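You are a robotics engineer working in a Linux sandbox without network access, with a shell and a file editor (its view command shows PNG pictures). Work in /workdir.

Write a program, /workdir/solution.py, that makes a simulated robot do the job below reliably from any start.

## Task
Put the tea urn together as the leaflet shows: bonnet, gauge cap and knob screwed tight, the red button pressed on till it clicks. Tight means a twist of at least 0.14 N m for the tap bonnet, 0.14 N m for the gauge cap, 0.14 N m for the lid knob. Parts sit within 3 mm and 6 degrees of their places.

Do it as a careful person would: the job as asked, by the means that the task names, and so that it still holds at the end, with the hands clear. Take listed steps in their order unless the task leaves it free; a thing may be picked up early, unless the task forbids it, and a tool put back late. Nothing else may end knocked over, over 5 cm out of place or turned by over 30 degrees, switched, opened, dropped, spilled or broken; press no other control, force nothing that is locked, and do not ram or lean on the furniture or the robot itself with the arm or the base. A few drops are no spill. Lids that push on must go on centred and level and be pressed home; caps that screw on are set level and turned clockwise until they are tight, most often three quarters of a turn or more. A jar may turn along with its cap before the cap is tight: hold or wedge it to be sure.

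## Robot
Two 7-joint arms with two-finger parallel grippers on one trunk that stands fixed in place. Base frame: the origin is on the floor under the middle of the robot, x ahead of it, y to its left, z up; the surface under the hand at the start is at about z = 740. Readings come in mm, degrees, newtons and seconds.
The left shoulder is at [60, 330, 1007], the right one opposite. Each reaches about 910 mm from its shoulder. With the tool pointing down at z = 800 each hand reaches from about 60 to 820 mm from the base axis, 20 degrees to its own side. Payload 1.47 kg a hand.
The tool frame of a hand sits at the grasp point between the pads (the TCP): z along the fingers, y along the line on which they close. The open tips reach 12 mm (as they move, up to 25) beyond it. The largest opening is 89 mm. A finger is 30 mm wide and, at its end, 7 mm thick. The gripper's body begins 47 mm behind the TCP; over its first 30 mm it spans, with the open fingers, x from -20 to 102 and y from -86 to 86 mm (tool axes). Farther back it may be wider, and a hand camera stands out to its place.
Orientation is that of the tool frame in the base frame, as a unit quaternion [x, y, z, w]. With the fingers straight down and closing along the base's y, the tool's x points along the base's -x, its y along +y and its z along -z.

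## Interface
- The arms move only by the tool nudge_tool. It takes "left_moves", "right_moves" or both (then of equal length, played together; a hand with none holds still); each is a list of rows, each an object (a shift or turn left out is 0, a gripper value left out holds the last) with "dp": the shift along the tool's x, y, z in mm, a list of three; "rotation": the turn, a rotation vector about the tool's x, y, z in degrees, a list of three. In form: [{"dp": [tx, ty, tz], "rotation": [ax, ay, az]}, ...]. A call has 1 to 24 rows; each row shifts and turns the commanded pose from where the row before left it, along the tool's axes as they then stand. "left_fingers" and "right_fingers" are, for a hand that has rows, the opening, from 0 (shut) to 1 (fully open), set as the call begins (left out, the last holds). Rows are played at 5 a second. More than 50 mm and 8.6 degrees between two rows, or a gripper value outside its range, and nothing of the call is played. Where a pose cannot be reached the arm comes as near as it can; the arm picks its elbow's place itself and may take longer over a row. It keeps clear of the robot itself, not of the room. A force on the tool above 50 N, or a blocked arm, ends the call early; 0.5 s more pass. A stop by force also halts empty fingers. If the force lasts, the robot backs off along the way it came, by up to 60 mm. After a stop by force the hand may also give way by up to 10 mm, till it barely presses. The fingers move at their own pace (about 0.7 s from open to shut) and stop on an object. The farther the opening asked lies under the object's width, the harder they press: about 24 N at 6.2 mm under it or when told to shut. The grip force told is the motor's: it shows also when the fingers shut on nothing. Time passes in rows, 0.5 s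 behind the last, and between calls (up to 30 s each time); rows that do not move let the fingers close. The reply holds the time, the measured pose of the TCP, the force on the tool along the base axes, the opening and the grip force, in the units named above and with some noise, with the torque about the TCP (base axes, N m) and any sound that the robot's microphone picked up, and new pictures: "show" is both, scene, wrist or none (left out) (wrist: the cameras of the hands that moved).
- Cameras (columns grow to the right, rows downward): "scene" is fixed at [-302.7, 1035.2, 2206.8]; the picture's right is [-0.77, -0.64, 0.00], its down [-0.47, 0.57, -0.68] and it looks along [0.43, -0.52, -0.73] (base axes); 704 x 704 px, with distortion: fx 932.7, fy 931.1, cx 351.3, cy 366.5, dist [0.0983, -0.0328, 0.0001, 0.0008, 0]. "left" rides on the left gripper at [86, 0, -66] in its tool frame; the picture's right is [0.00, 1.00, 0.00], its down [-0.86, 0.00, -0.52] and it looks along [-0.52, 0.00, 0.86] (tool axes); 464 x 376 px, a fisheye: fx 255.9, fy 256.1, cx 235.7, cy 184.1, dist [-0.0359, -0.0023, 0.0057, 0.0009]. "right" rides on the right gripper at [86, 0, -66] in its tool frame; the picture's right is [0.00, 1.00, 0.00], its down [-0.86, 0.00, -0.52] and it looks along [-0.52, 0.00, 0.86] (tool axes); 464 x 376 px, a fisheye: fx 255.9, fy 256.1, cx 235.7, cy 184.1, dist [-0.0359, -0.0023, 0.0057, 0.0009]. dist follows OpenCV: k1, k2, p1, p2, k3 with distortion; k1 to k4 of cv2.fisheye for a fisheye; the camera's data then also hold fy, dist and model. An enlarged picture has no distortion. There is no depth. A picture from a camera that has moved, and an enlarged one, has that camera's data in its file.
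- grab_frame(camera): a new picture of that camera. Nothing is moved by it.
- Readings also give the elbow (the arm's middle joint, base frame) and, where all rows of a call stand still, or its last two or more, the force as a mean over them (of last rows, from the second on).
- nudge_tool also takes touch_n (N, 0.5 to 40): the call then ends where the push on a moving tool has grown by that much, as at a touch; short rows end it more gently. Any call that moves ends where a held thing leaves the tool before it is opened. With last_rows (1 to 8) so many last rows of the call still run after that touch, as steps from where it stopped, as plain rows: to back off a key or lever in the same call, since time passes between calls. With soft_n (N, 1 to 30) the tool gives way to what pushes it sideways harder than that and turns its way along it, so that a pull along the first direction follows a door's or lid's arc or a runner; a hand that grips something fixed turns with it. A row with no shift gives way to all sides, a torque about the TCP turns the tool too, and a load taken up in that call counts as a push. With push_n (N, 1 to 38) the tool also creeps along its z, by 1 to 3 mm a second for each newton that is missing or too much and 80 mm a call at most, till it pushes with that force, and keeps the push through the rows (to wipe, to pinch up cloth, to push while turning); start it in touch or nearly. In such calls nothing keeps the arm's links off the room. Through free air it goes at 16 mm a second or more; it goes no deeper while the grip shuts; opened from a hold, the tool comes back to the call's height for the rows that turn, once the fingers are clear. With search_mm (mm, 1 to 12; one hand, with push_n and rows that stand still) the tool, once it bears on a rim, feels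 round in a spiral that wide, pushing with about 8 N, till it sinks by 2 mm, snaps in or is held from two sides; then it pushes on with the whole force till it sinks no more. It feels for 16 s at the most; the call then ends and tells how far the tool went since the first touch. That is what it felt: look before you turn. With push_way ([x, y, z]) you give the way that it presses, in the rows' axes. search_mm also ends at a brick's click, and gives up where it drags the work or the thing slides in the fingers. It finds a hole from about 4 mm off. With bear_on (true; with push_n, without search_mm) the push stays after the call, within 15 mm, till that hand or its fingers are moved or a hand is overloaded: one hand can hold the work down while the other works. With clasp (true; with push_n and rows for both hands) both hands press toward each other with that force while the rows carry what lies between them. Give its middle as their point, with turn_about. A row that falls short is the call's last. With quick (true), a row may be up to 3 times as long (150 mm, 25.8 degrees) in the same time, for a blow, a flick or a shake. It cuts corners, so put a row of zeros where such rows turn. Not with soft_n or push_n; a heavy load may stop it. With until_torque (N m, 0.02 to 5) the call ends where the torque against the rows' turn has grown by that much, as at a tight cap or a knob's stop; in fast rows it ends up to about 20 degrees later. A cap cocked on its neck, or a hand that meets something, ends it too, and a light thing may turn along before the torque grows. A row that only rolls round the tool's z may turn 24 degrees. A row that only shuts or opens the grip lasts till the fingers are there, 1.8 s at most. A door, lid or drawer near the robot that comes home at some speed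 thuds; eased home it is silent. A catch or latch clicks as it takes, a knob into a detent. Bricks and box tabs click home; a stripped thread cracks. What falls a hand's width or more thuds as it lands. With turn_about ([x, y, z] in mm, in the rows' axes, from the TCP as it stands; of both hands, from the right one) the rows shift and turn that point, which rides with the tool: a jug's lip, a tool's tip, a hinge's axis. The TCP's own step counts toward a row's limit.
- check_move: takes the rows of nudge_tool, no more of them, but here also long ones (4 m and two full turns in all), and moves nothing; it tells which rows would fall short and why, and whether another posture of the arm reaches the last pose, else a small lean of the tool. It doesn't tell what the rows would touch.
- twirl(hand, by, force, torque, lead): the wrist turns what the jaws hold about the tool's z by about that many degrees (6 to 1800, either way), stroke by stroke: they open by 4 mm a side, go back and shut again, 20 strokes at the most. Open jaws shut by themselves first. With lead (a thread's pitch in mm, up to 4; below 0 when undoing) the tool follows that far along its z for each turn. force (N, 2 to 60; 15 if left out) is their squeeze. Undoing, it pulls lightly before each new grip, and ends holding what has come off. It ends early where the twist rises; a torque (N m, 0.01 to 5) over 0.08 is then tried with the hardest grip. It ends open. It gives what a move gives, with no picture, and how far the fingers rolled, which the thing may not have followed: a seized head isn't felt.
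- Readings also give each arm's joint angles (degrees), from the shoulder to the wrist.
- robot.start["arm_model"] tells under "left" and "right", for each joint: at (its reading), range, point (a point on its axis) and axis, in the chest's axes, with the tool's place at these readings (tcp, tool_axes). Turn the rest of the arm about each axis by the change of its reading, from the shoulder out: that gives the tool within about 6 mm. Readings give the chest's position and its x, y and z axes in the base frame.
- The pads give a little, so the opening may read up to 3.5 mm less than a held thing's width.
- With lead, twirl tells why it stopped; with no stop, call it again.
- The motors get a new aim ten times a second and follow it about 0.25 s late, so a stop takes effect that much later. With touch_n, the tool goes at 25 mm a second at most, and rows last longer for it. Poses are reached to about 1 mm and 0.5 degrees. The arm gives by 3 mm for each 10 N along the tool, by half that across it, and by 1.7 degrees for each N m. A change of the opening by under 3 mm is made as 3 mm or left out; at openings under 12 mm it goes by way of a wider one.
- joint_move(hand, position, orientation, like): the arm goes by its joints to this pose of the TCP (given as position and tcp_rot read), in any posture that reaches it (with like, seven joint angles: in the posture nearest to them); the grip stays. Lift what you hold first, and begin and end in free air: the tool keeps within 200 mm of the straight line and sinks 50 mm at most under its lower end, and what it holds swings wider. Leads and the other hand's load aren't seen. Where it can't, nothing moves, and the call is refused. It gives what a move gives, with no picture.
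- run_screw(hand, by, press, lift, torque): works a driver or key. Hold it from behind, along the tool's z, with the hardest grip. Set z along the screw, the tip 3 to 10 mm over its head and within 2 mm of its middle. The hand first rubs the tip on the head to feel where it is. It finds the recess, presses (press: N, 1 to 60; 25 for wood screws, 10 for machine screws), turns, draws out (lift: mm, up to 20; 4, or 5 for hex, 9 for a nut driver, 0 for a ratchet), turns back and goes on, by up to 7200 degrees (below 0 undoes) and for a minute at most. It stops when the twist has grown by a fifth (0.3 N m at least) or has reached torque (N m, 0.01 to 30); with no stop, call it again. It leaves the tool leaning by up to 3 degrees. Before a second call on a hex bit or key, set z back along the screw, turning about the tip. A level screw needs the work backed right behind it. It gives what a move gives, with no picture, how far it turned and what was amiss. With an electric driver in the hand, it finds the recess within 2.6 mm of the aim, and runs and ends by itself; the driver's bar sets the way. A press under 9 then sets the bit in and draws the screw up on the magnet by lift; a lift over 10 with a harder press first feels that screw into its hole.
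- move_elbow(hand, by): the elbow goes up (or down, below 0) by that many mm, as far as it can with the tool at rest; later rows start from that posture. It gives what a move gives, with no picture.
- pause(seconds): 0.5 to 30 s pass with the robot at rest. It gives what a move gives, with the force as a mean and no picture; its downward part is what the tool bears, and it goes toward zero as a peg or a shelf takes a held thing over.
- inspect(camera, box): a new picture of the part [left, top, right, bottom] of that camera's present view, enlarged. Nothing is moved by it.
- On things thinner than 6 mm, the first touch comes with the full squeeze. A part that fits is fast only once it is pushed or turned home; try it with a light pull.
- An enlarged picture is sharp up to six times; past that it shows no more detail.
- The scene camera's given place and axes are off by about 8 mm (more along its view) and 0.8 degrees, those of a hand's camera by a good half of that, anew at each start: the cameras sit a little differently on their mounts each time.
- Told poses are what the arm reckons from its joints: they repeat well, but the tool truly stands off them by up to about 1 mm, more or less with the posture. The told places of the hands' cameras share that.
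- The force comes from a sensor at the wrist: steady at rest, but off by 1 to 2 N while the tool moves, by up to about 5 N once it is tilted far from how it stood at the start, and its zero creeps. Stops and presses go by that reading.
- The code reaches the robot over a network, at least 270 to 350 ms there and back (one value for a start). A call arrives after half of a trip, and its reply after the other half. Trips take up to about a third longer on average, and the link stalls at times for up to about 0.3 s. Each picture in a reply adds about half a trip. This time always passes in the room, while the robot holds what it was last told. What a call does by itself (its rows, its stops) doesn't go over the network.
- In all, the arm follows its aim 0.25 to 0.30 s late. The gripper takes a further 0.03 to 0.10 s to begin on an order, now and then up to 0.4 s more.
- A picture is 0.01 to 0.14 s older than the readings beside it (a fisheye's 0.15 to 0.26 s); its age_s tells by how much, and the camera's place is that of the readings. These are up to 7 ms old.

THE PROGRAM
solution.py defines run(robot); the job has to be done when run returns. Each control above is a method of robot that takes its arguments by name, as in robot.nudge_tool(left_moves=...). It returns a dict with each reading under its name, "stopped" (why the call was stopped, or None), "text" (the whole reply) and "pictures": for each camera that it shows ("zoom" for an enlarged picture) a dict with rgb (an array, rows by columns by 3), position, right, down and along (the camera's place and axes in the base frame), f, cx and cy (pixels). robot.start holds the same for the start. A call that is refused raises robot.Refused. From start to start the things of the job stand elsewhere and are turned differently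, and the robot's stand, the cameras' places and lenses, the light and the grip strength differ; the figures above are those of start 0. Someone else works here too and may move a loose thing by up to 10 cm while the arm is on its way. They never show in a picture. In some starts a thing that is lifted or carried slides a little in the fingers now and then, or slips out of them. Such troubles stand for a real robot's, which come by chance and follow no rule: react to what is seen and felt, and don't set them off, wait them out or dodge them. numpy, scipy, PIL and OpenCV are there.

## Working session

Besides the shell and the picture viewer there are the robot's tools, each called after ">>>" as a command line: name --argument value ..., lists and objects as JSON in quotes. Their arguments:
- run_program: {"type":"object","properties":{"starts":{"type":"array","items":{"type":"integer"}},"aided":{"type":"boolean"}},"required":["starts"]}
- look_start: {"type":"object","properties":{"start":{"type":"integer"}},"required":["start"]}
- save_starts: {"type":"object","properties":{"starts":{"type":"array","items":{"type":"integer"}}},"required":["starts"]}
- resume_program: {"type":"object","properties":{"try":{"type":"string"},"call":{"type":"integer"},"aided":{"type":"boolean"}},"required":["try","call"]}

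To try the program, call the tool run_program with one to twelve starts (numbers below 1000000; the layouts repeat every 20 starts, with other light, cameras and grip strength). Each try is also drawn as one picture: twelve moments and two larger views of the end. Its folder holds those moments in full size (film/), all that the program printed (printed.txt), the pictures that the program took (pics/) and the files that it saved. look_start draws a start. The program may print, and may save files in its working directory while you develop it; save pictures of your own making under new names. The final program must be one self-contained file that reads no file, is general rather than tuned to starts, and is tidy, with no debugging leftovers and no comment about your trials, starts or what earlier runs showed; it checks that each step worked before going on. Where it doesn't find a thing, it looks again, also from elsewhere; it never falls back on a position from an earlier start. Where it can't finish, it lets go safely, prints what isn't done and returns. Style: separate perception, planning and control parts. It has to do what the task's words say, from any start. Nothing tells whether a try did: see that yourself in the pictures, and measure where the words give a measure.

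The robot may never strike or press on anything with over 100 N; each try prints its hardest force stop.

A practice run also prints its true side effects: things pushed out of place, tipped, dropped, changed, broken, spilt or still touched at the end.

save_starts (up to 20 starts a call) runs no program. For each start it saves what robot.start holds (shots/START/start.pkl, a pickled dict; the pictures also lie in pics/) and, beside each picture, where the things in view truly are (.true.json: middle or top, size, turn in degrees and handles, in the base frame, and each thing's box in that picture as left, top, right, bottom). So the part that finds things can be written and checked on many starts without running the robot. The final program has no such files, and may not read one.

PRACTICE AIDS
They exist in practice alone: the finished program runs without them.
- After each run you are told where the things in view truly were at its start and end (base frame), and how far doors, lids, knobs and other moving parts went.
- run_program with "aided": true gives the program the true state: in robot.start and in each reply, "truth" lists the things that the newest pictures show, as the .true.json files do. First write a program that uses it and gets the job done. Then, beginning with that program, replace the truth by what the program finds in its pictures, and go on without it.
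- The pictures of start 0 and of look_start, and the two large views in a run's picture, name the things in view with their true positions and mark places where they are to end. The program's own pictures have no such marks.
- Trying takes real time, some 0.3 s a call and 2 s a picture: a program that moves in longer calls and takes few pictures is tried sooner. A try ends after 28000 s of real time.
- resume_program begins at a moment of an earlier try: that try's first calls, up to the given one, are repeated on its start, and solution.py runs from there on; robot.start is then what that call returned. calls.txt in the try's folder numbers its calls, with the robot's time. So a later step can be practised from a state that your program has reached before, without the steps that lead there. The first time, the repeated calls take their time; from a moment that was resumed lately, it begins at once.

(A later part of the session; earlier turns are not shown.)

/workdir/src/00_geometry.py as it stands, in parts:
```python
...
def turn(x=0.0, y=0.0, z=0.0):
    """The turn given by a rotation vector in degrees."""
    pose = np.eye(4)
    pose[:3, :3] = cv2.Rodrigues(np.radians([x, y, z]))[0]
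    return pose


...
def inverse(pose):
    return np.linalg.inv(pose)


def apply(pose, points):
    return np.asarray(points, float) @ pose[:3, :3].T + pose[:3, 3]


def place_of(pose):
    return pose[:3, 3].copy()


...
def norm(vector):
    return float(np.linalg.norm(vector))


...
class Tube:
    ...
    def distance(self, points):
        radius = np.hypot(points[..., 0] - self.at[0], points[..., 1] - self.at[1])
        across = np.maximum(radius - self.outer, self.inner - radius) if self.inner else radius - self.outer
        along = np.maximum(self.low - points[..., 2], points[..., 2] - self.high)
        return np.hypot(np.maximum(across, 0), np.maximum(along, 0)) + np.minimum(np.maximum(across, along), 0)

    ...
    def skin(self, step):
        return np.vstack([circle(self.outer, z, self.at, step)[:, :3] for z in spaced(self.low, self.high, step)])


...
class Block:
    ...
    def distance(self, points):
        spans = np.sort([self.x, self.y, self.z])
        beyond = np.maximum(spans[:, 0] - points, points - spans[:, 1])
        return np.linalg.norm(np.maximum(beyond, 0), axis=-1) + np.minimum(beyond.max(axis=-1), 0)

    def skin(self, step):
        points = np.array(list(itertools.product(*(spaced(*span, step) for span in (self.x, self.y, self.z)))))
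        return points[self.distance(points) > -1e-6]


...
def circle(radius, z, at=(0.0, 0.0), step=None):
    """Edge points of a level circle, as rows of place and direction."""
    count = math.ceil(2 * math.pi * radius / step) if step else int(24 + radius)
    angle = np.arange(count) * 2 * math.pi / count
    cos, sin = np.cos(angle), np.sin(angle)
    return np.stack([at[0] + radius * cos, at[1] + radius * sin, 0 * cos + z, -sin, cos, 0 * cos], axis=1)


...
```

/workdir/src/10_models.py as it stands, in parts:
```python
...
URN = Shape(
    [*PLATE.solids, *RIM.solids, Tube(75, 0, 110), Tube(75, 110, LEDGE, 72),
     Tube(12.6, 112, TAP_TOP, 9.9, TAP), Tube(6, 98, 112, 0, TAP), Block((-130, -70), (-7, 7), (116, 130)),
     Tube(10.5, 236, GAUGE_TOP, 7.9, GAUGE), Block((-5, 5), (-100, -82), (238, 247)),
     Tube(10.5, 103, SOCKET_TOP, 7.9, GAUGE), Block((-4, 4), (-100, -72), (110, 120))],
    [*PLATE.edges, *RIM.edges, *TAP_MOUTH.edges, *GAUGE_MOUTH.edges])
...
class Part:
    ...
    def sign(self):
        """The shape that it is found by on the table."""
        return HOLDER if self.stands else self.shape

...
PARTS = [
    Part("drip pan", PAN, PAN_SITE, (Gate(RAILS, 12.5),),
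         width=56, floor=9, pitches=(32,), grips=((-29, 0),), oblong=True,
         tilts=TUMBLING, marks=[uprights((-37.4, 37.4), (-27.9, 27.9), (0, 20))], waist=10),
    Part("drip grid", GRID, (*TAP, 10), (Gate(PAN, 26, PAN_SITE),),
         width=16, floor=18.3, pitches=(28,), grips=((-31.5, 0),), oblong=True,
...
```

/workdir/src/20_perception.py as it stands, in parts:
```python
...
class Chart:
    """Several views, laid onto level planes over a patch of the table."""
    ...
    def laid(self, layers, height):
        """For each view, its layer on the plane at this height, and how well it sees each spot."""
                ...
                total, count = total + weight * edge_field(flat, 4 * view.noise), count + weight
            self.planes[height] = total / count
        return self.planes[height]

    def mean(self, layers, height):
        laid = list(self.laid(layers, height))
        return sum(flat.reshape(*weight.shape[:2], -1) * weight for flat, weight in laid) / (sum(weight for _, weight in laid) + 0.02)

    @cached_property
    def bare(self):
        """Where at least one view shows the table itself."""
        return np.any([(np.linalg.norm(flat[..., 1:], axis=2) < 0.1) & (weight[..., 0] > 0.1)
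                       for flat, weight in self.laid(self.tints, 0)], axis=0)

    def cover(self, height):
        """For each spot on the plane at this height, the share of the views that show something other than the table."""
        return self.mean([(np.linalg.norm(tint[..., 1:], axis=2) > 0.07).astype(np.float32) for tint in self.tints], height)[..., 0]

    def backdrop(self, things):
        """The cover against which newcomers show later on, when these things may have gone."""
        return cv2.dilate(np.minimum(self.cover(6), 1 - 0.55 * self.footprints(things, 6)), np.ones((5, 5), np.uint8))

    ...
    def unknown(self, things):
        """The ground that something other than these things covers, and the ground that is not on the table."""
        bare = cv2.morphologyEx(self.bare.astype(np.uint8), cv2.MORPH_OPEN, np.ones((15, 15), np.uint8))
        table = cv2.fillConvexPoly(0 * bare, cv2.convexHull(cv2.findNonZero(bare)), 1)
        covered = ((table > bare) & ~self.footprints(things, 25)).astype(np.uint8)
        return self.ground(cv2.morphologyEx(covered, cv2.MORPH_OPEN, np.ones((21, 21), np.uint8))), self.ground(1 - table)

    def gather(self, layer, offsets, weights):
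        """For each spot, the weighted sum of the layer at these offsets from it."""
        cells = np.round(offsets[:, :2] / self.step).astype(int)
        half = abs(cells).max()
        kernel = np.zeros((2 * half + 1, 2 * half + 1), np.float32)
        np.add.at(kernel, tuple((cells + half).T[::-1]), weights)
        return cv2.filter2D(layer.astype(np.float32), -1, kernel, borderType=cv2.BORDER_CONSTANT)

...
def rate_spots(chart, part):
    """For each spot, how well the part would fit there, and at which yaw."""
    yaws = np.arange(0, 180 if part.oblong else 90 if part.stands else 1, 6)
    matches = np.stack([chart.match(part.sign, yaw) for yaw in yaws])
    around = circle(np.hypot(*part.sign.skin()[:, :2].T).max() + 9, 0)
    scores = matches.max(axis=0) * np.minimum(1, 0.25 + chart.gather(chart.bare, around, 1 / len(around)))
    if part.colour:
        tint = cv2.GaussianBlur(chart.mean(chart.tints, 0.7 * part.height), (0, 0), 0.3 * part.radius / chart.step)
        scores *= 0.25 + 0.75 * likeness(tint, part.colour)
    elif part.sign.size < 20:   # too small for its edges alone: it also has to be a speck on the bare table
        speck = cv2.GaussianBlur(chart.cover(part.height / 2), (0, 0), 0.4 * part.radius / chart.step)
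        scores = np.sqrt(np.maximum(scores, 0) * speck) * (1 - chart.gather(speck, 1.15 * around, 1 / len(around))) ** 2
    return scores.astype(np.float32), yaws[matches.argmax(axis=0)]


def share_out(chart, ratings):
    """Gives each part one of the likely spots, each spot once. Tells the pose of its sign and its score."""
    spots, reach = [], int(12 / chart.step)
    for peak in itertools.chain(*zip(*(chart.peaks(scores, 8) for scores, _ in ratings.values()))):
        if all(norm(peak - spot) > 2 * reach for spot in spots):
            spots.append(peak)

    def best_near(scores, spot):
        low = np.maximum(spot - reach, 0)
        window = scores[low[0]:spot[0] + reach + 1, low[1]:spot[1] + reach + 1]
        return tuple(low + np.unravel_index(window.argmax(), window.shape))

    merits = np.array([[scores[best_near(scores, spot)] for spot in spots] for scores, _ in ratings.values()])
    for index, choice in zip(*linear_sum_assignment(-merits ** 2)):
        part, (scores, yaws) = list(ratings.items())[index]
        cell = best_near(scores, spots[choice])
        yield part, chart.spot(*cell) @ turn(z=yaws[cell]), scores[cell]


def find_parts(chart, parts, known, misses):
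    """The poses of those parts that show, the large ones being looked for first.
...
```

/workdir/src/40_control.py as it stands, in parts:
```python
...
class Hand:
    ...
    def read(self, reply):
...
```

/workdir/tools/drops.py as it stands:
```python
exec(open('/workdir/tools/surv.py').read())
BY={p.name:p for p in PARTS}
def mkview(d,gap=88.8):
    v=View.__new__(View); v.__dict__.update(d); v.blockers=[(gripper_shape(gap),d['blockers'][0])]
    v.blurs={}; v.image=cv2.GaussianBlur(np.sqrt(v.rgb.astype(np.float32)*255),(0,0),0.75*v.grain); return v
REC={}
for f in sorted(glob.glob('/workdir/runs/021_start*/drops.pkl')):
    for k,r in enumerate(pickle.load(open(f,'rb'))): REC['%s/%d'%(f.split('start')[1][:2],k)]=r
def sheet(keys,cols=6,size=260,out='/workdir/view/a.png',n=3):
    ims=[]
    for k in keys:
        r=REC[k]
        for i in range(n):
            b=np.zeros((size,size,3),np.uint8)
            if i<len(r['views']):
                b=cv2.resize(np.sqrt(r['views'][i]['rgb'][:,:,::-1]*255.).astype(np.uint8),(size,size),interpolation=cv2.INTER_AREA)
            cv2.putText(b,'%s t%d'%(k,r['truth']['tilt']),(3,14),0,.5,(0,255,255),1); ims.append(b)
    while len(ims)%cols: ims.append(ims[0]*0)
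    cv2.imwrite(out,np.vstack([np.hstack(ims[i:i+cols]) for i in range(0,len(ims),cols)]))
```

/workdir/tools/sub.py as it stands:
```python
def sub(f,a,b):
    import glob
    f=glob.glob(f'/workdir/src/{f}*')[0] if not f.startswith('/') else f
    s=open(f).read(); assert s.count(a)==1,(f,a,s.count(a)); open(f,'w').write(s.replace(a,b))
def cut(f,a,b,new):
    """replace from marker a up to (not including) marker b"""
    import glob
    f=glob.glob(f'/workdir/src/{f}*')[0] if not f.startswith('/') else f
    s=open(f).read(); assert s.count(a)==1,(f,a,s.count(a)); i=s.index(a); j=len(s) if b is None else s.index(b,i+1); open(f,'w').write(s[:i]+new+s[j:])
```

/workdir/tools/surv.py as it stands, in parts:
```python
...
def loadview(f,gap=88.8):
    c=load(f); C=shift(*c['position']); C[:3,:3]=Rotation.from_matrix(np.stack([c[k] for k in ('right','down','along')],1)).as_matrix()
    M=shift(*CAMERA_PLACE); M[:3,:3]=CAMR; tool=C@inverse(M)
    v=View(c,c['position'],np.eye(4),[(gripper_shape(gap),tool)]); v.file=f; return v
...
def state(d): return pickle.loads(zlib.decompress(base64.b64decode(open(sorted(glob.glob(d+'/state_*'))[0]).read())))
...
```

```bash
cd /workdir; for s in 40 42 43 45 46 47 49 50 51; do echo "-- $s"; grep -E "^plan|   gate|   searched|   sunk|inhand|CHECK" runs/023_start$s/log.txt | awk '/^plan/{p=$0; buf=""; show=0} {buf=buf"\n"substr($0,1,95)} /searched/||(/gate/&&!/\(0, 0\)/){show=1} /CHECK/{if(show) print buf}' | tr -s ' ' | grep -v "^$" ; done | cut -c1-100 | head -150
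```

```text
-- 40
plan tap spring right pitch 10 -> 10 yaw -135 -> -25 risk 3 cost 12 tilt 0 final
 inhand tap spring 0.44 0.60 [ 4.31 0.31 -2.7 ] [ 0.27 -2.68 0.01]
 gate 168.0 (0, 0) True [420.52 50.43 164.81] [-0.2 -0.3 0.7]
 gate 168.0 (-1, 0) True [419.82 50.93 164.11] [-0.1 -0.1 1.1]
 gate 168.0 (1, 0) False [421.82 49.23 141.41] [ 0. -0.4 0.1]
CHECK tap spring [0.67 0.62 1.05] 0.73
-- 42
plan tap bonnet right pitch 10 -> 10 yaw -165 -> -10 risk 2 cost 16 tilt 0 final
 inhand tap bonnet 0.74 0.82 [0.52 0.54 0.84] [-0.11 -0.43 0. ]
 gate 156.0 (0, 0) False [420.28 51.37 148.51] [ 0. -0.1 0.4]
 gate 145.0 (0, 0) True [420.58 51.07 145.11] [ 0.2 -0.1 1. ]
 searched [417.9 50.2 910.8] [ 0.1 -0.7 0.9] 90.0, -60.0] / the right tool went since the f
 sunk [420.34 50.16 141.72] [ 0.2 -0.3 0.8]
CHECK tap bonnet [-2.04 -0.32 1.45] 0.74
-- 43
plan gauge cap right pitch 0 -> 0 yaw -180 -> -160 risk 2 cost 4 tilt 0 final
 inhand gauge cap 0.59 0.58 [0.34 0.45 0.44] [ 0.45 0.22 -0. ]
 gate 256.4 (0, 0) True [ 560.85 -211.02 255.95] [ 0.1 -0.5 0.1]
 searched [ 558.9 -211.4 1029.8] [-0.7 -1.1 0.3] 0.0, -170.0] / the right tool went since th
 sunk [ 559.02 -211.58 253.34] [ 0.3 -0.5 0. ]
CHECK gauge cap [-1.19 -0.1 -0.11] 0.98
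-- 45
plan tap spring right pitch 10 -> 10 yaw -150 -> -25 risk 3 cost 12 tilt 0 final
 inhand tap spring 0.47 0.72 [ 2.24 0.22 -2.29] [ 0.22 -1.16 0. ]
 gate 168.0 (0, 0) True [319.36 50.7 165.35] [-0.6 -0.2 0. ]
 gate 168.0 (-1, 0) True [318.15 51.62 165.35] [-0.2 -0.1 0. ]
 gate 168.0 (1, 0) True [319.88 50.5 165.36] [-0.4 -0.1 0. ]
 gate 168.0 (-0.5, -0.9) True [317.51 51.24 165.16] [ 0.1 -0.3 0.6]
 gate 168.0 (0.5, 0.9) True [318.91 52.04 164.96] [ 0. -0.1 0.2]
 gate 168.0 (-0.5, 0.9) True [318.03 51.64 164.95] [0. 0.1 0.7]
 gate 168.0 (0.5, -0.9) True [319.03 49.24 165.05] [0.3 0. 0.4]
 gate 168.0 (-2, 0) True [316.73 51.24 164.85] [-0.1 -0.1 0.4]
 gate 168.0 (2, 0) True [320.06 49.86 165.04] [ 0.5 -0.2 0.6]
 gate 168.0 (1.5, 0.9) True [319.46 50.46 164.94] [-0.3 0.1 0.2]
 gate 168.0 (-1.5, -0.9) True [318.02 50.26 165.35] [-0.4 0.1 0.7]
 gate 168.0 (1.5, -0.9) False [320.62 48.06 142.15] [ 0.5 -0.1 -0.4]
CHECK tap spring [0.76 0.25 1.14] 0.69
-- 46
plan tap bonnet right pitch 10 -> 10 yaw -150 -> -10 risk 3 cost 16 tilt 0 final
 inhand tap bonnet 0.41 0.43 [ 4.88 0.2 -1.96] [ 0.18 -3.71 0.01]
 gate 156.0 (0, 0) False [370.54 -49.79 147.44] [0.4 0.2 0.5]
 gate 145.0 (0, 0) True [371.26 -49.14 144.85] [0.1 0.5 0.9]
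 searched [368.5 -50.8 910.1] [-0.2 0.3 0.9] 00.0, -60.0] / the right tool went since the f
 sunk [371.05 -50.63 141.24] [-0.1 0.1 1. ]
CHECK tap bonnet [-0.36 -1.6 0.74] 0.66
plan gauge cap right pitch 0 -> 0 yaw -180 -> -160 risk 6 cost 8 tilt 0 final
 inhand gauge cap 0.52 0.50 [ 3.21 0.28 -1.19] [ 0.33 -3.99 0.01]
 gate 256.4 (0, 0) True [ 511.14 -161.97 255.97] [0.8 0. 0.8]
 searched [ 512.6 -164.1 1029.8] [0.5 2.8 0.8] 0.0, -170.0] / the right tool went since the f
 sunk [ 511.75 -164.56 253.13] [-1.2 2.5 1.2]
CHECK gauge cap [ 0.65 -2.12 -0.16] 0.93
plan lid knob right pitch 0 -> 0 yaw 165 -> -140 risk 2 cost 4 tilt 0 final
 inhand lid knob 0.19 0.51 [ 2.84 0.26 -1.54] [ 0.11 -3.17 0. ]
 gate 281.5 (0, 0) True [512.12 -55.09 280.54] [0.3 0.3 1.3]
 searched [ 510.5 -54.9 1044.6] [0.8 0.4 1.3] 0.0, -160.0] / the right tool went since the f
 sunk [509.62 -55.89 274.44] [0.8 0.6 1.2]
CHECK lid knob [-0.33 -0.44 2.19] 0.83
-- 47
plan lid knob right pitch 0 -> 0 yaw -180 -> -140 risk 2 cost 4 tilt 0 final
 inhand lid knob 0.40 0.60 [ 2.8 0.08 -0.82] [ 0.06 -4.3 0. ]
 gate 281.5 (0, 0) True [459.96 -51.5 281.21] [-1.5 -0.7 1.1]
 searched [ 459.3 -48.9 1045.6] [-0.6 -0.6 1.1] 180.0, -170.0] / the right tool went since 
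 sunk [458.31 -49.62 275.01] [-1. -0.8 0.7]
CHECK lid knob [-0.85 1.36 1.72] 1.00
-- 49
plan tap spring right pitch 10 -> 10 yaw -165 -> -25 risk 2 cost 11 tilt 0 final
 inhand tap spring 0.19 0.44 [ 0.64 0.28 -1.9 ] [ 0.21 -0.52 0. ]
 gate 168.0 (0, 0) True [320.38 0.32 165.69] [-0.3 0.2 0.4]
 gate 168.0 (-1, 0) True [319.2 0.99 165.19] [-0.5 0.3 0.2]
 gate 168.0 (1, 0) False [320.6 -0.11 141.29] [-0.5 0.5 0.4]
CHECK tap spring [ 0.03 -0.35 0.82] 0.71
-- 50
plan gauge cap right pitch 0 -> 0 yaw -165 -> -140 risk 2 cost 4 tilt 0 final
 inhand gauge cap 0.70 0.44 [ 1.89 0.18 -0.78] [ 0.18 1.15 -0. ]
 gate 256.4 (0, 0) True [460.76 -9.79 255.9 ] [-0.2 0.6 0.3]
 searched [ 461.7 -8.3 1030. ] [0.3 0.3 0.5] [170.0, -170.0] / the right tool went since th
 sunk [460.78 -9.79 253.1 ] [0. 0.9 0.3]
CHECK gauge cap [-0.73 0.57 -0.27] 0.66
-- 51
plan drip grid left pitch 28 -> 28 yaw -72 -> 0 risk 7 cost 25 tilt 0 final
 inhand drip grid 0.68 0.91 [-1.51 -0.31 -0.67] [ 0.23 3.39 -0.42]
 gate 26.0 (0, 0) True [374.6 -51.99 25.93] [ 0.2 -0.6 0.5]
 gate 26.0 (0, 1) True [374.92 -51.04 25.84] [ 0.1 -0.7 1.3]
 gate 26.0 (0, -1) True [374.82 -52.74 25.74] [ 0.1 -0.5 1.1]
 gate 26.0 (0, 2) False [375.62 -49.08 19.23] [ 0.3 -0.6 -0.1]
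CHECK drip grid [-0.09 0.61 -0.12] 0.80
plan gauge cap right pitch 0 -> 0 yaw -165 -> -160 risk 2 cost 4 tilt 0 final
 inhand gauge cap 0.41 0.67 [ 0.54 0.7 -0.37] [ 0.6 0.77 -0.01]
 gate 256.4 (0, 0) True [ 510.25 -160.26 255.73] [-0.2 0.6 -0.3]
 searched [ 511.7 -159.7 1028.8] [-0.2 0.6 -0.4] 70.0, -170.0] / the right tool went since t
 sunk [ 510.3 -160.83 252.45] [-0.1 0.8 -0.4]
CHECK gauge cap [-0.05 0.35 0.1 ] 0.95
plan urn lid right pitch 0 -> 0 yaw -180 -> -140 risk 2 cost 4 tilt 0 final
 inhand urn lid 0.83 0.86 [ 1.17 0.35 -0.47] [ 0.31 -1.46 0. ]
 gate 251.0 (0, 0) True [509.95 -50.71 253.73] [ 0. 0.4 -2.2]
 gate 251.0 (-1, 0) True [510.98 -50.29 253.43] [ 0.2 0.7 -0.5]
 gate 251.0 (1, 0) True [509.68 -51.59 253.23] [ 0.3 0.7 -0.5]
 gate 251.0 (-0.5, -0.9) True [509.75 -49.51 252.63] [ 0.2 0.5 -0.4]
 gate 251.0 (0.5, 0.9) True [510. -51.87 248.93] [-0.1 0.7 -0.9]
 gate 251.0 (-0.5, 0.9) True [511.25 -51.31 243.23] [-0.1 0.4 -0.7]
CHECK urn lid [ 1.01 -0.63 0.1 ] 0.82
plan lid knob right pitch 0 -> 0 yaw -180 -> -140 risk 2 cost 4 tilt 0 final
 inhand lid knob 0.23 0.49 [ 2.61 0.14 -4.13] [ 0.17 -3.84 0.01]
 gate 281.5 (0, 0) True [511.19 -51.53 280.52] [ 0. 0.4 -0.7]
 searched [ 510.1 -48.8 1048.3] [ 0. 0.1 -0.7] 80.0, -170.0] / the right tool went since t
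 sunk [509.32 -49.82 274.13] [ 0.2 0.5 -0.8]
CHECK lid knob [-0.18 1.7 2.2 ] 0.83
```

```bash
cd /workdir; cat > /tmp/mem.py <<'EOF'
exec(open('/workdir/tools/surv.py').read())
import resource
rss=lambda:resource.getrusage(resource.RUSAGE_SELF).ru_maxrss//1024
cv2.setNumThreads(1)
print('base',rss())
d='/workdir/runs/023_start44'; st=state(d); V=[]
for side,n in (('right',8),('left',6)):
    for f in sorted(glob.glob(f'{d}/pics/*_{side}.json'))[1:1+n]:
        v=loadview(f[:-5]); v.pose=v.told@st['hands'][side][0]; v.blockers.append((URN,st['urn'])); V.append(v)
print('views',rss()); t0=time.time()
chart=Chart(V,(100,-760),(940,720),1.5); print('chart',rss())
found=find_parts(chart,PARTS,[(URN,st['urn'])],[]); print('found',len(found),rss(),len(chart.planes),sorted(chart.planes),chart.planes[3].dtype,time.time()-t0)
chart.unknown([(URN,st['urn'])]); chart.backdrop([(URN,st['urn'])]); print(rss())
EOF
python3 /tmp/mem.py
```

```text
base 95
views 141
chart 182
found 15 493 17 [np.float64(0.0), np.float64(3.0), np.float64(4.0), np.float64(5.0), np.float64(10.0), np.float64(12.0), np.float64(14.0), np.float64(16.0), np.float64(20.0), np.float64(27.0), np.float64(29.0), np.float64(32.0), np.float64(35.0), np.float64(39.0), np.float64(45.0), np.float64(55.0), np.float64(122.0)] float32 14.941590309143066
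493
```

```bash
cd /workdir; cat > /tmp/dr.py <<'EOF'
exec(open('/workdir/tools/drops.py').read())
k=list(REC)[0]; print({a:(b if a!='views' else len(b)) for a,b in REC[k].items()})
EOF
python3 /tmp/dr.py; grep -h DROPPED runs/021_start20/log.txt | head -5; sed -n 1,60p exp/d1.py
```

```text
{'name': 'drip pan', 'h': np.float64(220.47545589283914), 'start': array([[  0.93,  -0.37,   0.  , 682.63],
       [  0.37,   0.93,   0.  , 402.53],
       [ -0.  ,  -0.  ,   1.  , 740.  ],
       [  0.  ,   0.  ,   0.  ,   1.  ]]), 'truth': {'name': 'drip pan', 'centre': [561.0, 303.0, 750.0], 'size': [56.0, 75.0, 20.0], 'yaw': -31.0, 'tilt': 0, 'foot_top_z': [740.0, 760.0], 'n': 98}, 'first': {'rgb': array([[[0, 0, 1],
        [0, 1, 1],
        [0, 0, 0],
        ...,
        [0, 1, 1],
        [0, 0, 0],
        [0, 0, 0]],

       [[0, 0, 0],
        [1, 2, 2],
        [1, 0, 2],
        ...,
        [1, 1, 0],
        [1, 0, 0],
        [0, 0, 0]],

       [[0, 0, 0],
        [1, 2, 1],
        [1, 1, 1],
        ...,
        [1, 1, 1],
        [0, 0, 0],
        [0, 0, 0]],

       ...,

       [[2, 1, 1],
        [0, 0, 0],
        [0, 0, 0],
        ...,
        [0, 0, 1],
        [0, 1, 1],
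        [0, 0, 0]],

       [[0, 0, 0],
        [0, 0, 0],
        [1, 0, 1],
        ...,
        [1, 1, 2],
        [1, 1, 1],
        [0, 0, 0]],

       [[0, 0, 0],
        [0, 0, 0],
        [0, 0, 0],
        ...,
        [2, 3, 2],
        [1, 2, 1],
        [0, 0, 0]]], shape=(376, 464, 3), dtype=uint8), 'fisheye': True, 'focal': array([255.9, 256.1]), 'centre': array([235.7, 184.1]), 'bend': array([-0.04, -0.  ,  0.01,  0.  ]), 'told': array([[  -0.37,    0.42,    0.83,  555.57],
       [   0.93,    0.17,    0.33,  350.61],
       [  -0.  ,    0.89,   -0.45, 1044.87],
       [   0.  ,    0.  ,    0.  ,    1.  ]]), 'pose': array([[  -0.37,    0.41,    0.83,  564.7 ],
       [   0.93,    0.17,    0.33,  353.65],
       [  -0.  ,    0.89,   -0.45, 1040.7 ],
       [   0.  ,    0.  ,    0.  ,    1.  ]]), 'blockers': [array([[  -0.79,   -0.37,    0.49,  655.2 ],
       [  -0.32,    0.93,    0.2 ,  391.1 ],
       [  -0.53,   -0.  ,   -0.85, 1034.6 ],
       [   0.  ,    0.  ,    0.  ,    1.  ]])], 'grain': 1.0, 'image': None, 'noise': 0.4716951549053192}, 'views': 3, 'loose': {'drip grid': array([[  0.1 ,  -0.99,   0.  , 341.5 ],
       [  0.99,   0.1 ,   0.  , 350.  ],
       [  0.  ,   0.  ,   1.  , 740.  ],
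       [  0.  ,   0.  ,   0.  ,   1.  ]]), 'tap plunger': array([[  1.,   0.,   0., 478.],
       [  0.,   1.,   0., 464.],
       [  0.,   0.,   1., 740.],
       [  0.,   0.,   0.,   1.]]), 'gauge tube': array([[   0.99,   -0.1 ,    0.  ,  694.  ],
       [   0.1 ,    0.99,    0.  , -326.5 ],
       [   0.  ,    0.  ,    1.  ,  745.  ],
       [   0.  ,    0.  ,    0.  ,    1.  ]]), 'pump stem': array([[  1. ,   0. ,   0. , 430. ],
       [  0. ,   1. ,   0. , 354.5],
       [  0. ,   0. ,   1. , 740. ],
       [  0. ,   0. ,   0. ,   1. ]]), 'leaf basket': array([[  1. ,   0. ,   0. , 644.5],
       [  0. ,   1. ,   0. , 267.5],
       [  0. ,   0. ,   1. , 740. ],
       [  0. ,   0. ,   0. ,   1. ]]), 'white filter disc': array([[  1.,   0.,   0., 343.],
       [  0.,   1.,   0., 230.],
       [  0.,   0.,   1., 740.],
       [  0.,   0.,   0.,   1.]]), 'water spreader': array([[  1.,   0.,   0., 484.],
       [  0.,   1.,   0., 242.],
       [  0.,   0.,   1., 740.],
       [  0.,   0.,   0.,   1.]]), 'sealing ring': array([[   1. ,    0. ,    0. ,  425.5],
       [   0. ,    1. ,    0. , -421. ],
       [   0. ,    0. ,    1. ,  740. ],
       [   0. ,    0. ,    0. ,    1. ]]), 'urn lid': array([[   1. ,    0. ,    0. ,  413.5],
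       [   0. ,    1. ,    0. , -194.5],
       [   0. ,    0. ,    1. ,  740. ],
       [   0. ,    0. ,    0. ,    1. ]]), 'tap spring': array([[   1. ,    0. ,    0. ,  572.5],
       [   0. ,    1. ,    0. , -245.5],
       [   0. ,    0. ,    1. ,  740. ],
       [   0. ,    0. ,    0. ,    1. ]]), 'tap bonnet': array([[  1. ,   0. ,   0. , 301. ],
       [  0. ,   1. ,   0. ,  -5.5],
       [  0. ,   0. ,   1. , 740. ],
       [  0. ,   0. ,   0. ,   1. ]]), 'red tap button': array([[  1. ,   0. ,   0. , 712. ],
       [  0. ,   1. ,   0. , 114.5],
       [  0. ,   0. ,   1. , 740. ],
       [  0. ,   0. ,   0. ,   1. ]]), 'gauge cap': array([[   1.,    0.,    0.,  748.],
       [   0.,    1.,    0., -433.],
       [   0.,    0.,    1.,  740.],
       [   0.,    0.,    0.,    1.]]), 'lid knob': array([[   1. ,    0. ,    0. ,  604. ],
       [   0. ,    1. ,    0. , -191.5],
       [   0. ,    0. ,    1. ,  740. ],
       [   0. ,    0. ,    0. ,    1. ]])}}
DROPPED drip pan h 220 from [682.63 402.53 740.  ] {'name': 'drip pan', 'centre': [561.0, 303.0, 750.0], 'size': [56.0, 75.0, 20.0], 'yaw': -31.0, 'tilt': 0, 'foot_top_z': [740.0, 760.0], 'n': 82} ['heard: thud']
DROPPED red tap button h 295 from [711.04 112.91 740.  ] {'name': 'red tap button', 'centre': [716.0, 100.0, 747.0], 'size': [22.0, 22.0, 14.0], 'yaw': 40.0, 'tilt': 0, 'foot_top_z': [740.0, 754.0], 'n': 140} ['heard: thud']
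DROPPED gauge tube h 295 from [ 693.58 -326.61  745.  ] {'name': 'gauge tube', 'centre': [450.0, -342.0, 746.0], 'size': [12.0, 12.0, 155.0], 'yaw': -66.0, 'tilt': 90, 'foot_top_z': [738.0, 754.0], 'n': 213} ['heard: thud']
DROPPED tap spring h 220 from [ 573.16 -245.33  740.  ] {'name': 'tap spring', 'centre': [449.0, -278.0, 747.0], 'size': [15.0, 15.0, 13.0], 'yaw': 152.0, 'tilt': 90, 'foot_top_z': [737.0, 757.0], 'n': 248} ['heard: thud']
DROPPED water spreader h 220 from [481.39 238.72 740.  ] {'name': 'water spreader', 'centre': [480.0, 240.0, 748.0], 'size': [114.0, 111.0, 16.0], 'yaw': -94.0, 'tilt': 0, 'foot_top_z': [740.0, 756.0], 'n': 276} ['heard: thud']

def run(robot):
    TR[0] = Tracer(robot); job = Job(TR[0]); room = job.room
    rng = np.random.default_rng(int(robot.start['pictures']['left']['f'] * 1000))
    for hand in job.hands.values(): hand.rise_to(TABLE + 390)
    job.survey(); records = []
    def keep(view): return dict(view.__dict__, image=None, blockers=[p for _, p in view.blockers])
    for i in rng.permutation(15):
        part = PARTS[i]
        try:
            if part not in room.loose: continue
            plan = job.approach(part, 0); job.pick(part, plan); hand = job.hand; start = job.origin
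            h = rng.choice([130, 220, 300]); way = way_up(hand.arm, room, hand.aim, hand.body(job.grip.load))
            top = way[1] if len(way) == 2 else way[-1]
            if len(way) == 2: hand.rise_to(min(top[2, 3], hand.aim[2, 3] + h - job.grip.foot))
            else:
                for pose in way[1:]: hand.move(pose)
            h = job.grip.foot; inward = unit((np.array([430, 330 * hand.arm.sign, 0]) - place_of(hand.aim)) * (1, 1, 0))
            d = 60 * inward if h > 270 else 40 * UP
            try: hand.play([shift(*(k * d / 2)) @ hand.aim for k in (1, 2)], part.width + 3.5)
            except Trouble: pass
            job.grip = None; hand.set_fingers(FULL_OPENING); hand.rest(3); first = hand.frame()
            t = TR[0].truth[part.name]; log('DROPPED', part.name, 'h %.0f' % h, 'from', place_of(start), t, hand.sounds[-1:]); hand.sounds.clear()
            c = np.array(t['centre']); views = []
            if c[2] > 730:
                for tool in plan_looks(hand.arm, room, c, 85 + 0.8 * part.shape.size):
                    hand.travel(room, tool, opening=FULL_OPENING); hand.rest()
                    views.append(hand.close_up(c + circle(part.shape.size * 0.7 + 25, 0)[:, :3]))
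            records.append(dict(name=part.name, h=h, start=start, truth=TR[0].truth[part.name], first=keep(first), views=[keep(v) for v in views], loose={p.name: v for p, v in room.loose.items()}))
            room.clutter = Ground(np.minimum(room.clutter.gaps, np.hypot(*np.meshgrid(room.clutter.corner[0] + room.clutter.step * np.arange(room.clutter.gaps.shape[1]) - c[0], room.clutter.corner[1] + room.clutter.step * np.arange(room.clutter.gaps.shape[0]) - c[1])) + 10), room.clutter.corner, room.clutter.step)
        except Exception as e:
            log(traceback.format_exc())
            try: job.grip = None; job.hand.set_fingers(FULL_OPENING if job.hand.aim[2, 3] > 850 else job.hand.gap + 8)
            except Exception: pass
    pickle.dump(records, open('drops.pkl', 'wb'))
    log('FINAL SURVEY'); job.survey(); job.finish(); snapshot(job, 'end'); print(len(records))
```

View /workdir/runs/023_start41/film.png

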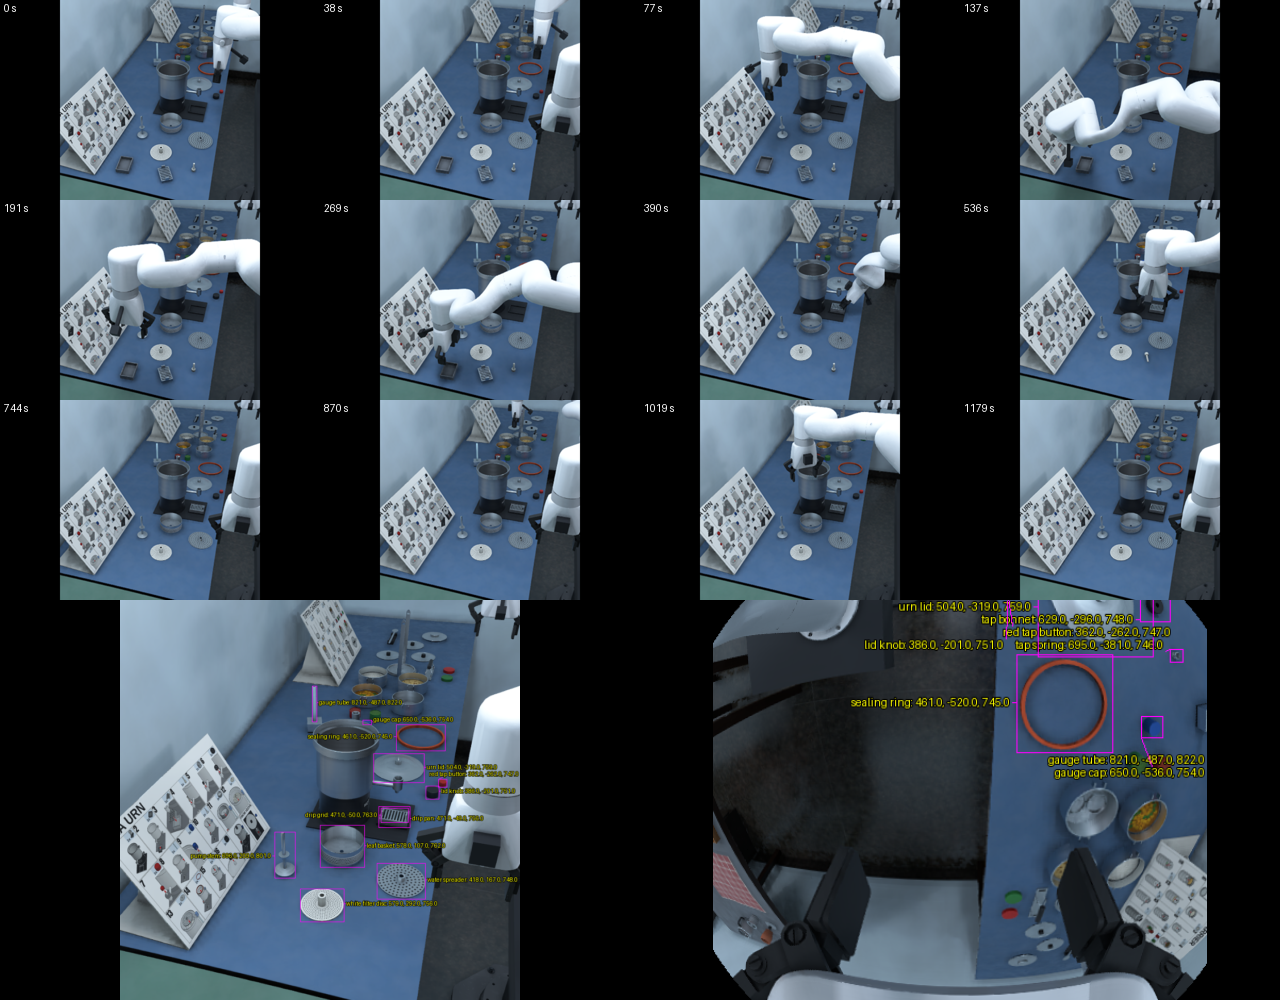

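```bash
cd /workdir; cat > /tmp/dr.py <<'EOF'
exec(open('/workdir/tools/drops.py').read())
for n,p in BY.items():
    if len(p.tilts)<2: continue
    o=[]
    for k,r in sorted(REC.items(),key=lambda kr:kr[1]['h']):
        if r['name']==n:
            tool=r['first']['blockers'][0]; t=r['truth']
            o.append('%d:%d/%d'%(r['h'],norm(np.array(t['centre'][:2])-(place_of(tool)[:2] if not p.oblong else place_of(tool)[:2])),t['tilt'])+('!' if t['centre'][2]<735 else ''))
    print(n,*o)
EOF
python3 /tmp/dr.py; grep -h "left the tool" runs/020_start*/log.txt runs/022_start*/log.txt | grep "^#" | awk '{print $2,$3,$5,$6,$7,$8,$9,$10,$11,$12}' | cut -c1-90 | head -40
```

```text
drip pan 219:26/180 219:38/0 219:70/180 220:6/180 220:80/180 220:52/180 220:90/180 220:128/0 220:108/169 220:3/180 295:172/0
drip grid 129:120/180 130:122/141 219:269/180! 219:177/141 219:123/141 220:238/43 220:252/180 220:219/0! 220:207/0 294:141/141
tap plunger 129:42/97 129:52/97 129:44/97 130:42/97 219:65/97 219:34/97 220:43/97 220:38/97 220:52/97 220:115/97 294:167/97
tap spring 219:143/90 219:81/90 219:1/0 219:112/90 219:0/0 219:128/90 220:0/0 220:2/0 294:118/90 294:41/0 294:44/0 295:239/90
tap bonnet 129:7/0 129:140/180 129:8/0 129:98/180 130:4/0 130:5/0 130:0/0 130:95/90! 130:68/0 130:12/0 295:57/0
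red tap button 129:23/90 129:74/90! 129:66/0 129:141/90 129:73/0 130:179/180 130:2/0 130:3/0 130:7/0 295:113/0 295:36/0 295:158/0
gauge tube 129:0/0 130:82/105 130:26/22 130:84/105 293:90/90 294:99/90 294:60/0 294:60/0 294:63/90 295:35/90 295:61/90 296:50/0
gauge cap 129:139/90 129:31/90 130:12/0 130:101/180 130:0/0 130:1/0 130:8/0 218:10/0 219:33/90 219:24/0 294:279/90 295:35/0
pump stem 218:123/99 219:155/102 219:114/104 219:110/100 219:0/0 220:2/0 220:149/100 294:154/0 294:42/6 295:157/100 295:209/100
lid knob 129:33/0 129:10/0 129:1/0 129:1/0 129:38/90 129:54/159 130:9/0 130:1/0 130:119/0 130:1/0 294:52/180
764s nudge 5 p [643.7 320.8 852.3] yaw -179.9 f
426s joint 0 p [ 408. 150.6 1090.4] yaw 138.0
162s nudge 1 p [679.3 -29.5 891.2] yaw 90.1 f
227s nudge 6 p [ 509.7 -417.5 830.4] yaw -45.1
185s nudge 4 p [404.8 505.3 843. ] yaw -160.0
711s nudge 4 p [369.8 201.3 926.2] yaw 150.0 f
944s nudge 4 p [392.4 182.3 921.5] yaw 165.1 f
808s nudge 6 p [319.1 216.8 955.1] yaw 149.9 f
194s nudge 4 p [300.3 234.5 835.7] yaw 152.3 f
810s nudge 5 p [ 393.5 -399.1 825.4] yaw -135.2
```

```bash
cd /workdir; cat tools/t_change.py | head -50; ls runs/021_start20/state*; grep -c . runs/021_start20/calls.txt; python3 - <<'EOF'
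exec(open('/workdir/tools/drops.py').read())
for k,r in REC.items():
    t=r['truth']; c=np.array(t['centre'])
    if c[2]<735: continue
    near=[]
    for n,p in r['loose'].items():
        d=BY[n].shape.distance(apply(inverse(p),c[None]))[0]
        if d<BY[r['name']].shape.size*.5+12: near.append('%s %.0f'%(n.split()[-1],d))
    st=state('/workdir/runs/021_start'+k[:2]); d=URN.distance(apply(inverse(st['urn']),c[None]))[0]
    if d<BY[r['name']].shape.size*.5+12: near.append('urn %.0f'%d)
    if near: print(k,r['name'],t['centre'],t['tilt'],near)
print(len(REC))
EOF
```

```text
exec(open('/workdir/tools/drops.py').read())
import multiprocessing as mp
cv2.setNumThreads(1)
def charts(d):
    st=state(d); log_=open(d+'/log.txt').read(); tail=log_[log_.index('FINAL SURVEY'):]
    import re
    nums=[(int(m[0]),m[1]) for m in re.findall(r'#(\d+) grab_frame (\w+)',tail)]
    files=sorted(glob.glob(d+'/pics/*_[lr]*.json'))
    def mk(f):
        side='left' if 'left' in f else 'right'; v=loadview(f[:-5]); v.pose=v.told@st['hands'][side][0]; v.blockers.append((URN,st['urn'])); return v
    R=[f for f in files if 'right' in f]; L=[f for f in files if 'left' in f]
    first=[mk(f) for f in R[1:7]+L[1:7]]
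    last=[mk(f) for f in R[-6:]+L[-6:]]
    return st,[Chart(V,(100,-760),(940,720),1.5) for V in (first,last)]
def job(s):
    d=f'/workdir/runs/021_start{s}'; st,(A,B)=charts(d)
    end=pickle.loads(zlib.decompress(base64.b64decode(open(sorted(glob.glob(d+'/state_*'))[-1]).read())))['truth']
    P=list(B.changes(A,[(URN,st['urn'])]))
    im=np.sqrt(np.clip(B.mean([v.rgb.astype(np.float32) for v in B.views],6),0,255)*255).astype(np.uint8)[:,:,::-1].copy()
    for p,l in P: cv2.circle(im,tuple(((p[:2]-(B.x[0],B.y[0]))/1.5).astype(int)),int(l/3)+4,(0,0,255),1)
    cv2.imwrite(f'/tmp/ch{s}.png',np.rot90(im))
    out=[]
    for p in PARTS:
        t=end.get(p.name)
        if not t or t['centre'][2]<730: continue
        c=np.array(t['centre']); dd=[norm((q-c)[:2]) for q,l in P]; i=np.argmin(dd)
        moved=norm((place_of(st['loose'][p.name])-c)[:2]) if p.name in st['loose'] else -1
        out.append((p.name,s,t['tilt'],round(moved),round(dd[i]),round(P[i][1])))
    return out,len(P)
if __name__=='__main__':
    R=mp.Pool(2).map(job,range(20,32)); print([n for _,n in R])
    for p in PARTS: print(p.name,' '.join('%d:t%d,m%d,d%d,L%d'%x[1:] for r,_ in R for x in r if x[0]==p.name))
runs/021_start20/state_071_surveyed.b64
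runs/021_start20/state_561_surveyed.b64
runs/021_start20/state_562_end.b64
562
20/0 drip pan [561.0, 303.0, 750.0] 0 ['basket 36']
20/2 gauge tube [450.0, -342.0, 746.0] 90 ['lid 72']
20/3 tap spring [449.0, -278.0, 747.0] 90 ['lid 12']
20/12 pump stem [316.0, 338.0, 751.0] 104 ['disc 63']
22/3 gauge tube [417.0, -254.0, 746.0] 90 ['lid 42', 'bonnet 37']
23/3 gauge tube [468.0, -477.0, 746.0] 90 ['lid 55']
23/14 pump stem [696.0, -146.0, 754.0] 100 ['urn 51']
24/0 drip pan [466.0, 524.0, 757.0] 169 ['grid 31']
24/5 tap spring [440.0, -374.0, 747.0] 90 ['lid 13']
25/2 red tap button [593.0, 177.0, 747.0] 0 ['basket 14']
25/3 gauge tube [556.0, -339.0, 822.0] 0 ['cap 88']
26/3 gauge tube [519.0, -423.0, 746.0] 90 ['lid 51']
29/2 red tap button [525.0, 56.0, 753.0] 0 ['urn 7']
29/3 gauge tube [665.0, -423.0, 765.0] 105 ['cap 64']
31/3 gauge tube [570.0, -468.0, 817.0] 0 ['spring 80']
31/10 drip grid [370.0, -12.0, 759.0] 180 ['urn 8']
169
```

```bash
cd /workdir; time python3 tools/t_right.py > /tmp/right.txt 2>&1; grep -c . /tmp/right.txt; grep "NO PLAN" /tmp/right.txt; grep -v "NO PLAN" /tmp/right.txt | awk '{n=gsub(/\|/,"|"); c[$2" "$3" "n]++} END{for(k in c) print k, c[k]}' | sort | tr '\n' ';'; grep -h "RESULT" runs/022_start*/log.txt | cut -c1-150
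```

```text
56
20/12 pump stem at [373. 327.] NO PLAN t104 0s
20/3 tap spring at [ 446. -283.] NO PLAN t93 0s
24/5 tap spring at [ 433. -376.] NO PLAN t91 0s
drip grid 2 1;drip grid 3 3;drip grid 4 1;drip pan 3 4;drip pan 4 4;gauge cap 2 4;gauge cap 3 1;gauge tube 2 7;lid knob 2 1;lid knob 3 1;pump stem 2 4;pump stem 3 2;red tap 2 2;red tap 3 1;tap bonnet 3 2;tap plunger 2 5;tap plunger 3 6;tap spring 2 4;RESULT tap bonnet t90 (no hand can take the tap bonne) search (the left hand was stopped: sto) search (the left hand was stopped: sto) search (the lef
RESULT drip pan t179 t90 t0
RESULT gauge tube unseen t106 (no hand can take the gauge tub) search t107 (no hand can take the gauge tub) search t108 (no hand can take the gauge tu
RESULT gauge tube t90 t90 (the fingers don't hold the gau) search t90 (the gauge tube meets something) t91 (the gauge tube meets something) t91 (the g
RESULT tap plunger t98 t97 t0
RESULT drip pan t0
RESULT drip grid t180 t90 t0
RESULT tap bonnet FAIL the left hand can't reach its 
RESULT drip pan t0
RESULT gauge tube t5 fitted
RESULT lid knob t0
RESULT drip grid unseen FAIL the drip grid is not to be see
RESULT drip grid t142 t141 t0
RESULT drip pan t179 t91 t0
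RESULT pump stem FAIL floor
RESULT tap plunger t83 (no hand can take the tap plung) search t83 (no hand can take the tap plung) search t83 (no hand can take the tap plung) search
RESULT pump stem t0
RESULT gauge tube t105 t90 (the gauge tube meets something) t90 (the gauge tube meets something) t90 (the gauge tube meets something) t90 (the gauge t
RESULT gauge tube t89 (no hand can take the gauge tub) search t89 (no hand can take the gauge tub) search t90 (the gauge tube meets something) t90 (no
RESULT gauge tube t0 fitted
RESULT tap bonnet FAIL floor
RESULT tap spring t0
RESULT drip pan FAIL the fingers don't hold the dri
RESULT red tap button t0
RESULT drip grid t141 (no hand can take the drip grid) search t141 (no hand can take the drip grid) search t141 (no hand can take the drip grid) searc
RESULT pump stem t97 t101 t0
RESULT red tap button FAIL the right hand can't reach its
RESULT tap plunger t97 (no hand can take the tap plung) search t97 (no hand can take the tap plung) search t97 (no hand can take the tap plung) search
real	1m9.866s
user	2m17.327s
sys	0m0.279s
```

```bash
cd /workdir; cat > /tmp/e1.py <<'EOF'
import sys; sys.path.insert(0,'/workdir/tools')
from sub import *
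cut('20','    def mean(self','    @cached_property\n    def bare','''    def mean(self, layers, height):
        total, count = 0.0, 0.02
        for flat, weight in self.laid(layers, height):
            total, count = total + weight * flat.reshape(*weight.shape[:2], -1), count + weight
        return total / count

''')
cut('20','''    yaws = np.arange(0, 180 if part.oblong else 90''','''    if part.colour:''','''    scores, yaws = chart.match(part.sign), np.zeros(chart.bare.shape, np.uint8)
    for yaw in range(6, 180 if part.oblong else 90 if part.stands else 0, 6):
        match = chart.match(part.sign, yaw)
        yaws[match > scores], scores = yaw, np.maximum(match, scores)
    around = circle(np.hypot(*part.sign.skin()[:, :2].T).max() + 9, 0)
    scores *= np.minimum(1, 0.25 + chart.gather(chart.bare, around, 1 / len(around)))
''')
sub('20','return scores.astype(np.float32), yaws[matches.argmax(axis=0)]','return scores.astype(np.float32), yaws')
sub('20','turn(z=yaws[cell]), scores[cell]','turn(z=float(yaws[cell])), scores[cell]')
EOF
python3 /tmp/e1.py; python3 /tmp/mem.py | cut -c1-60
cat > tools/t_change.py <<'EOF'
exec(open('/workdir/tools/drops.py').read())
import multiprocessing as mp
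cv2.setNumThreads(1)
def charts(d):
    st=state(d); files=sorted(glob.glob(d+'/pics/*_[lr]*.json'))
    def mk(f):
        side='left' if 'left' in f else 'right'; v=loadview(f[:-5]); v.pose=v.told@st['hands'][side][0]; v.blockers.append((URN,st['urn'])); return v
    R=[f for f in files if 'right' in f]; L=[f for f in files if 'left' in f]
    return st,[Chart(V,(100,-760),(940,720),1.5) for V in ([mk(f) for f in R[1:9]+L[1:7]],[mk(f) for f in R[-8:]+L[-6:]])]
if __name__=='__main__':
    rows=[]
    for s in (29,31,24):
        st,(A,B)=charts(f'/workdir/runs/021_start{s}'); a,b=A.mean(A.tints,10),B.mean(B.tints,10)
        c=((place_of(st['urn'])[:2]-(A.x[0],A.y[0]))/1.5).astype(int); w=np.s_[c[1]-110:c[1]+110,c[0]-160:c[0]+80]
        rgb=lambda C:np.sqrt(np.clip(C.mean([v.rgb.astype(np.float32) for v in C.views],10),0,255)*255).astype(np.uint8)[:,:,::-1][w]
        d=np.linalg.norm(cv2.GaussianBlur(a-b,(0,0),1.5),axis=2)[w]
        rows.append(np.hstack([rgb(A),rgb(B),np.dstack([np.clip(d*400,0,255).astype(np.uint8)]*3)]))
    cv2.imwrite('/workdir/view/a.png',cv2.resize(np.vstack(rows),None,fx=1.6,fy=1.6))
EOF
python3 tools/t_change.py
```

```text
base 95
views 141
chart 182
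found 15 360 17 [np.float64(0.0), np.float64(3.0), np.float6
360
```

View /workdir/view/a.png

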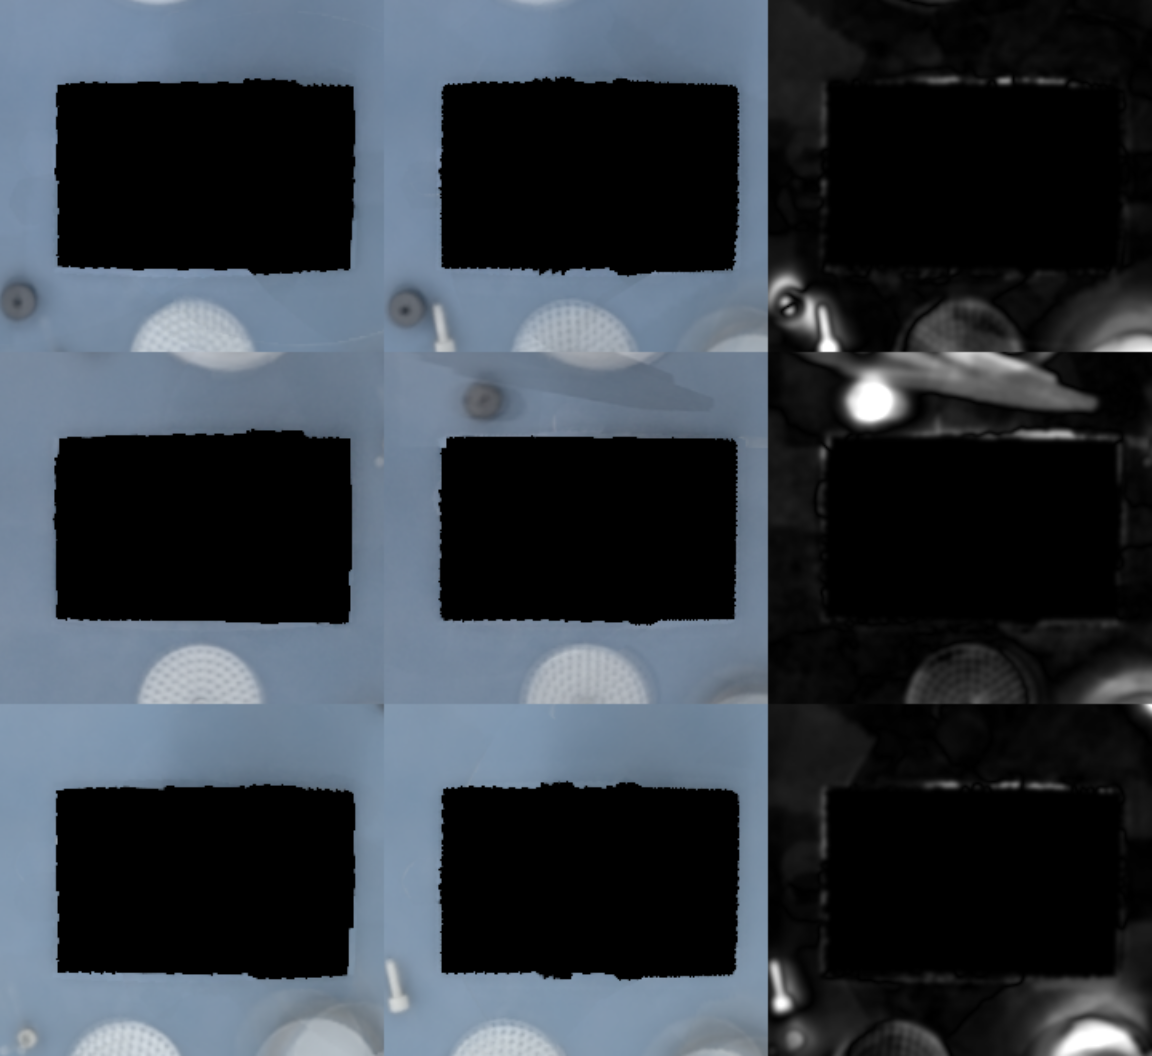

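```bash
cd /workdir; sed -i "s/v.blockers.append((URN,st\['urn'\])); return v/v.blockers.append((Shape(URN.solids[3:]),st['urn'])); return v/" tools/t_change.py; python3 tools/t_change.py
```

```text
(no output)
```

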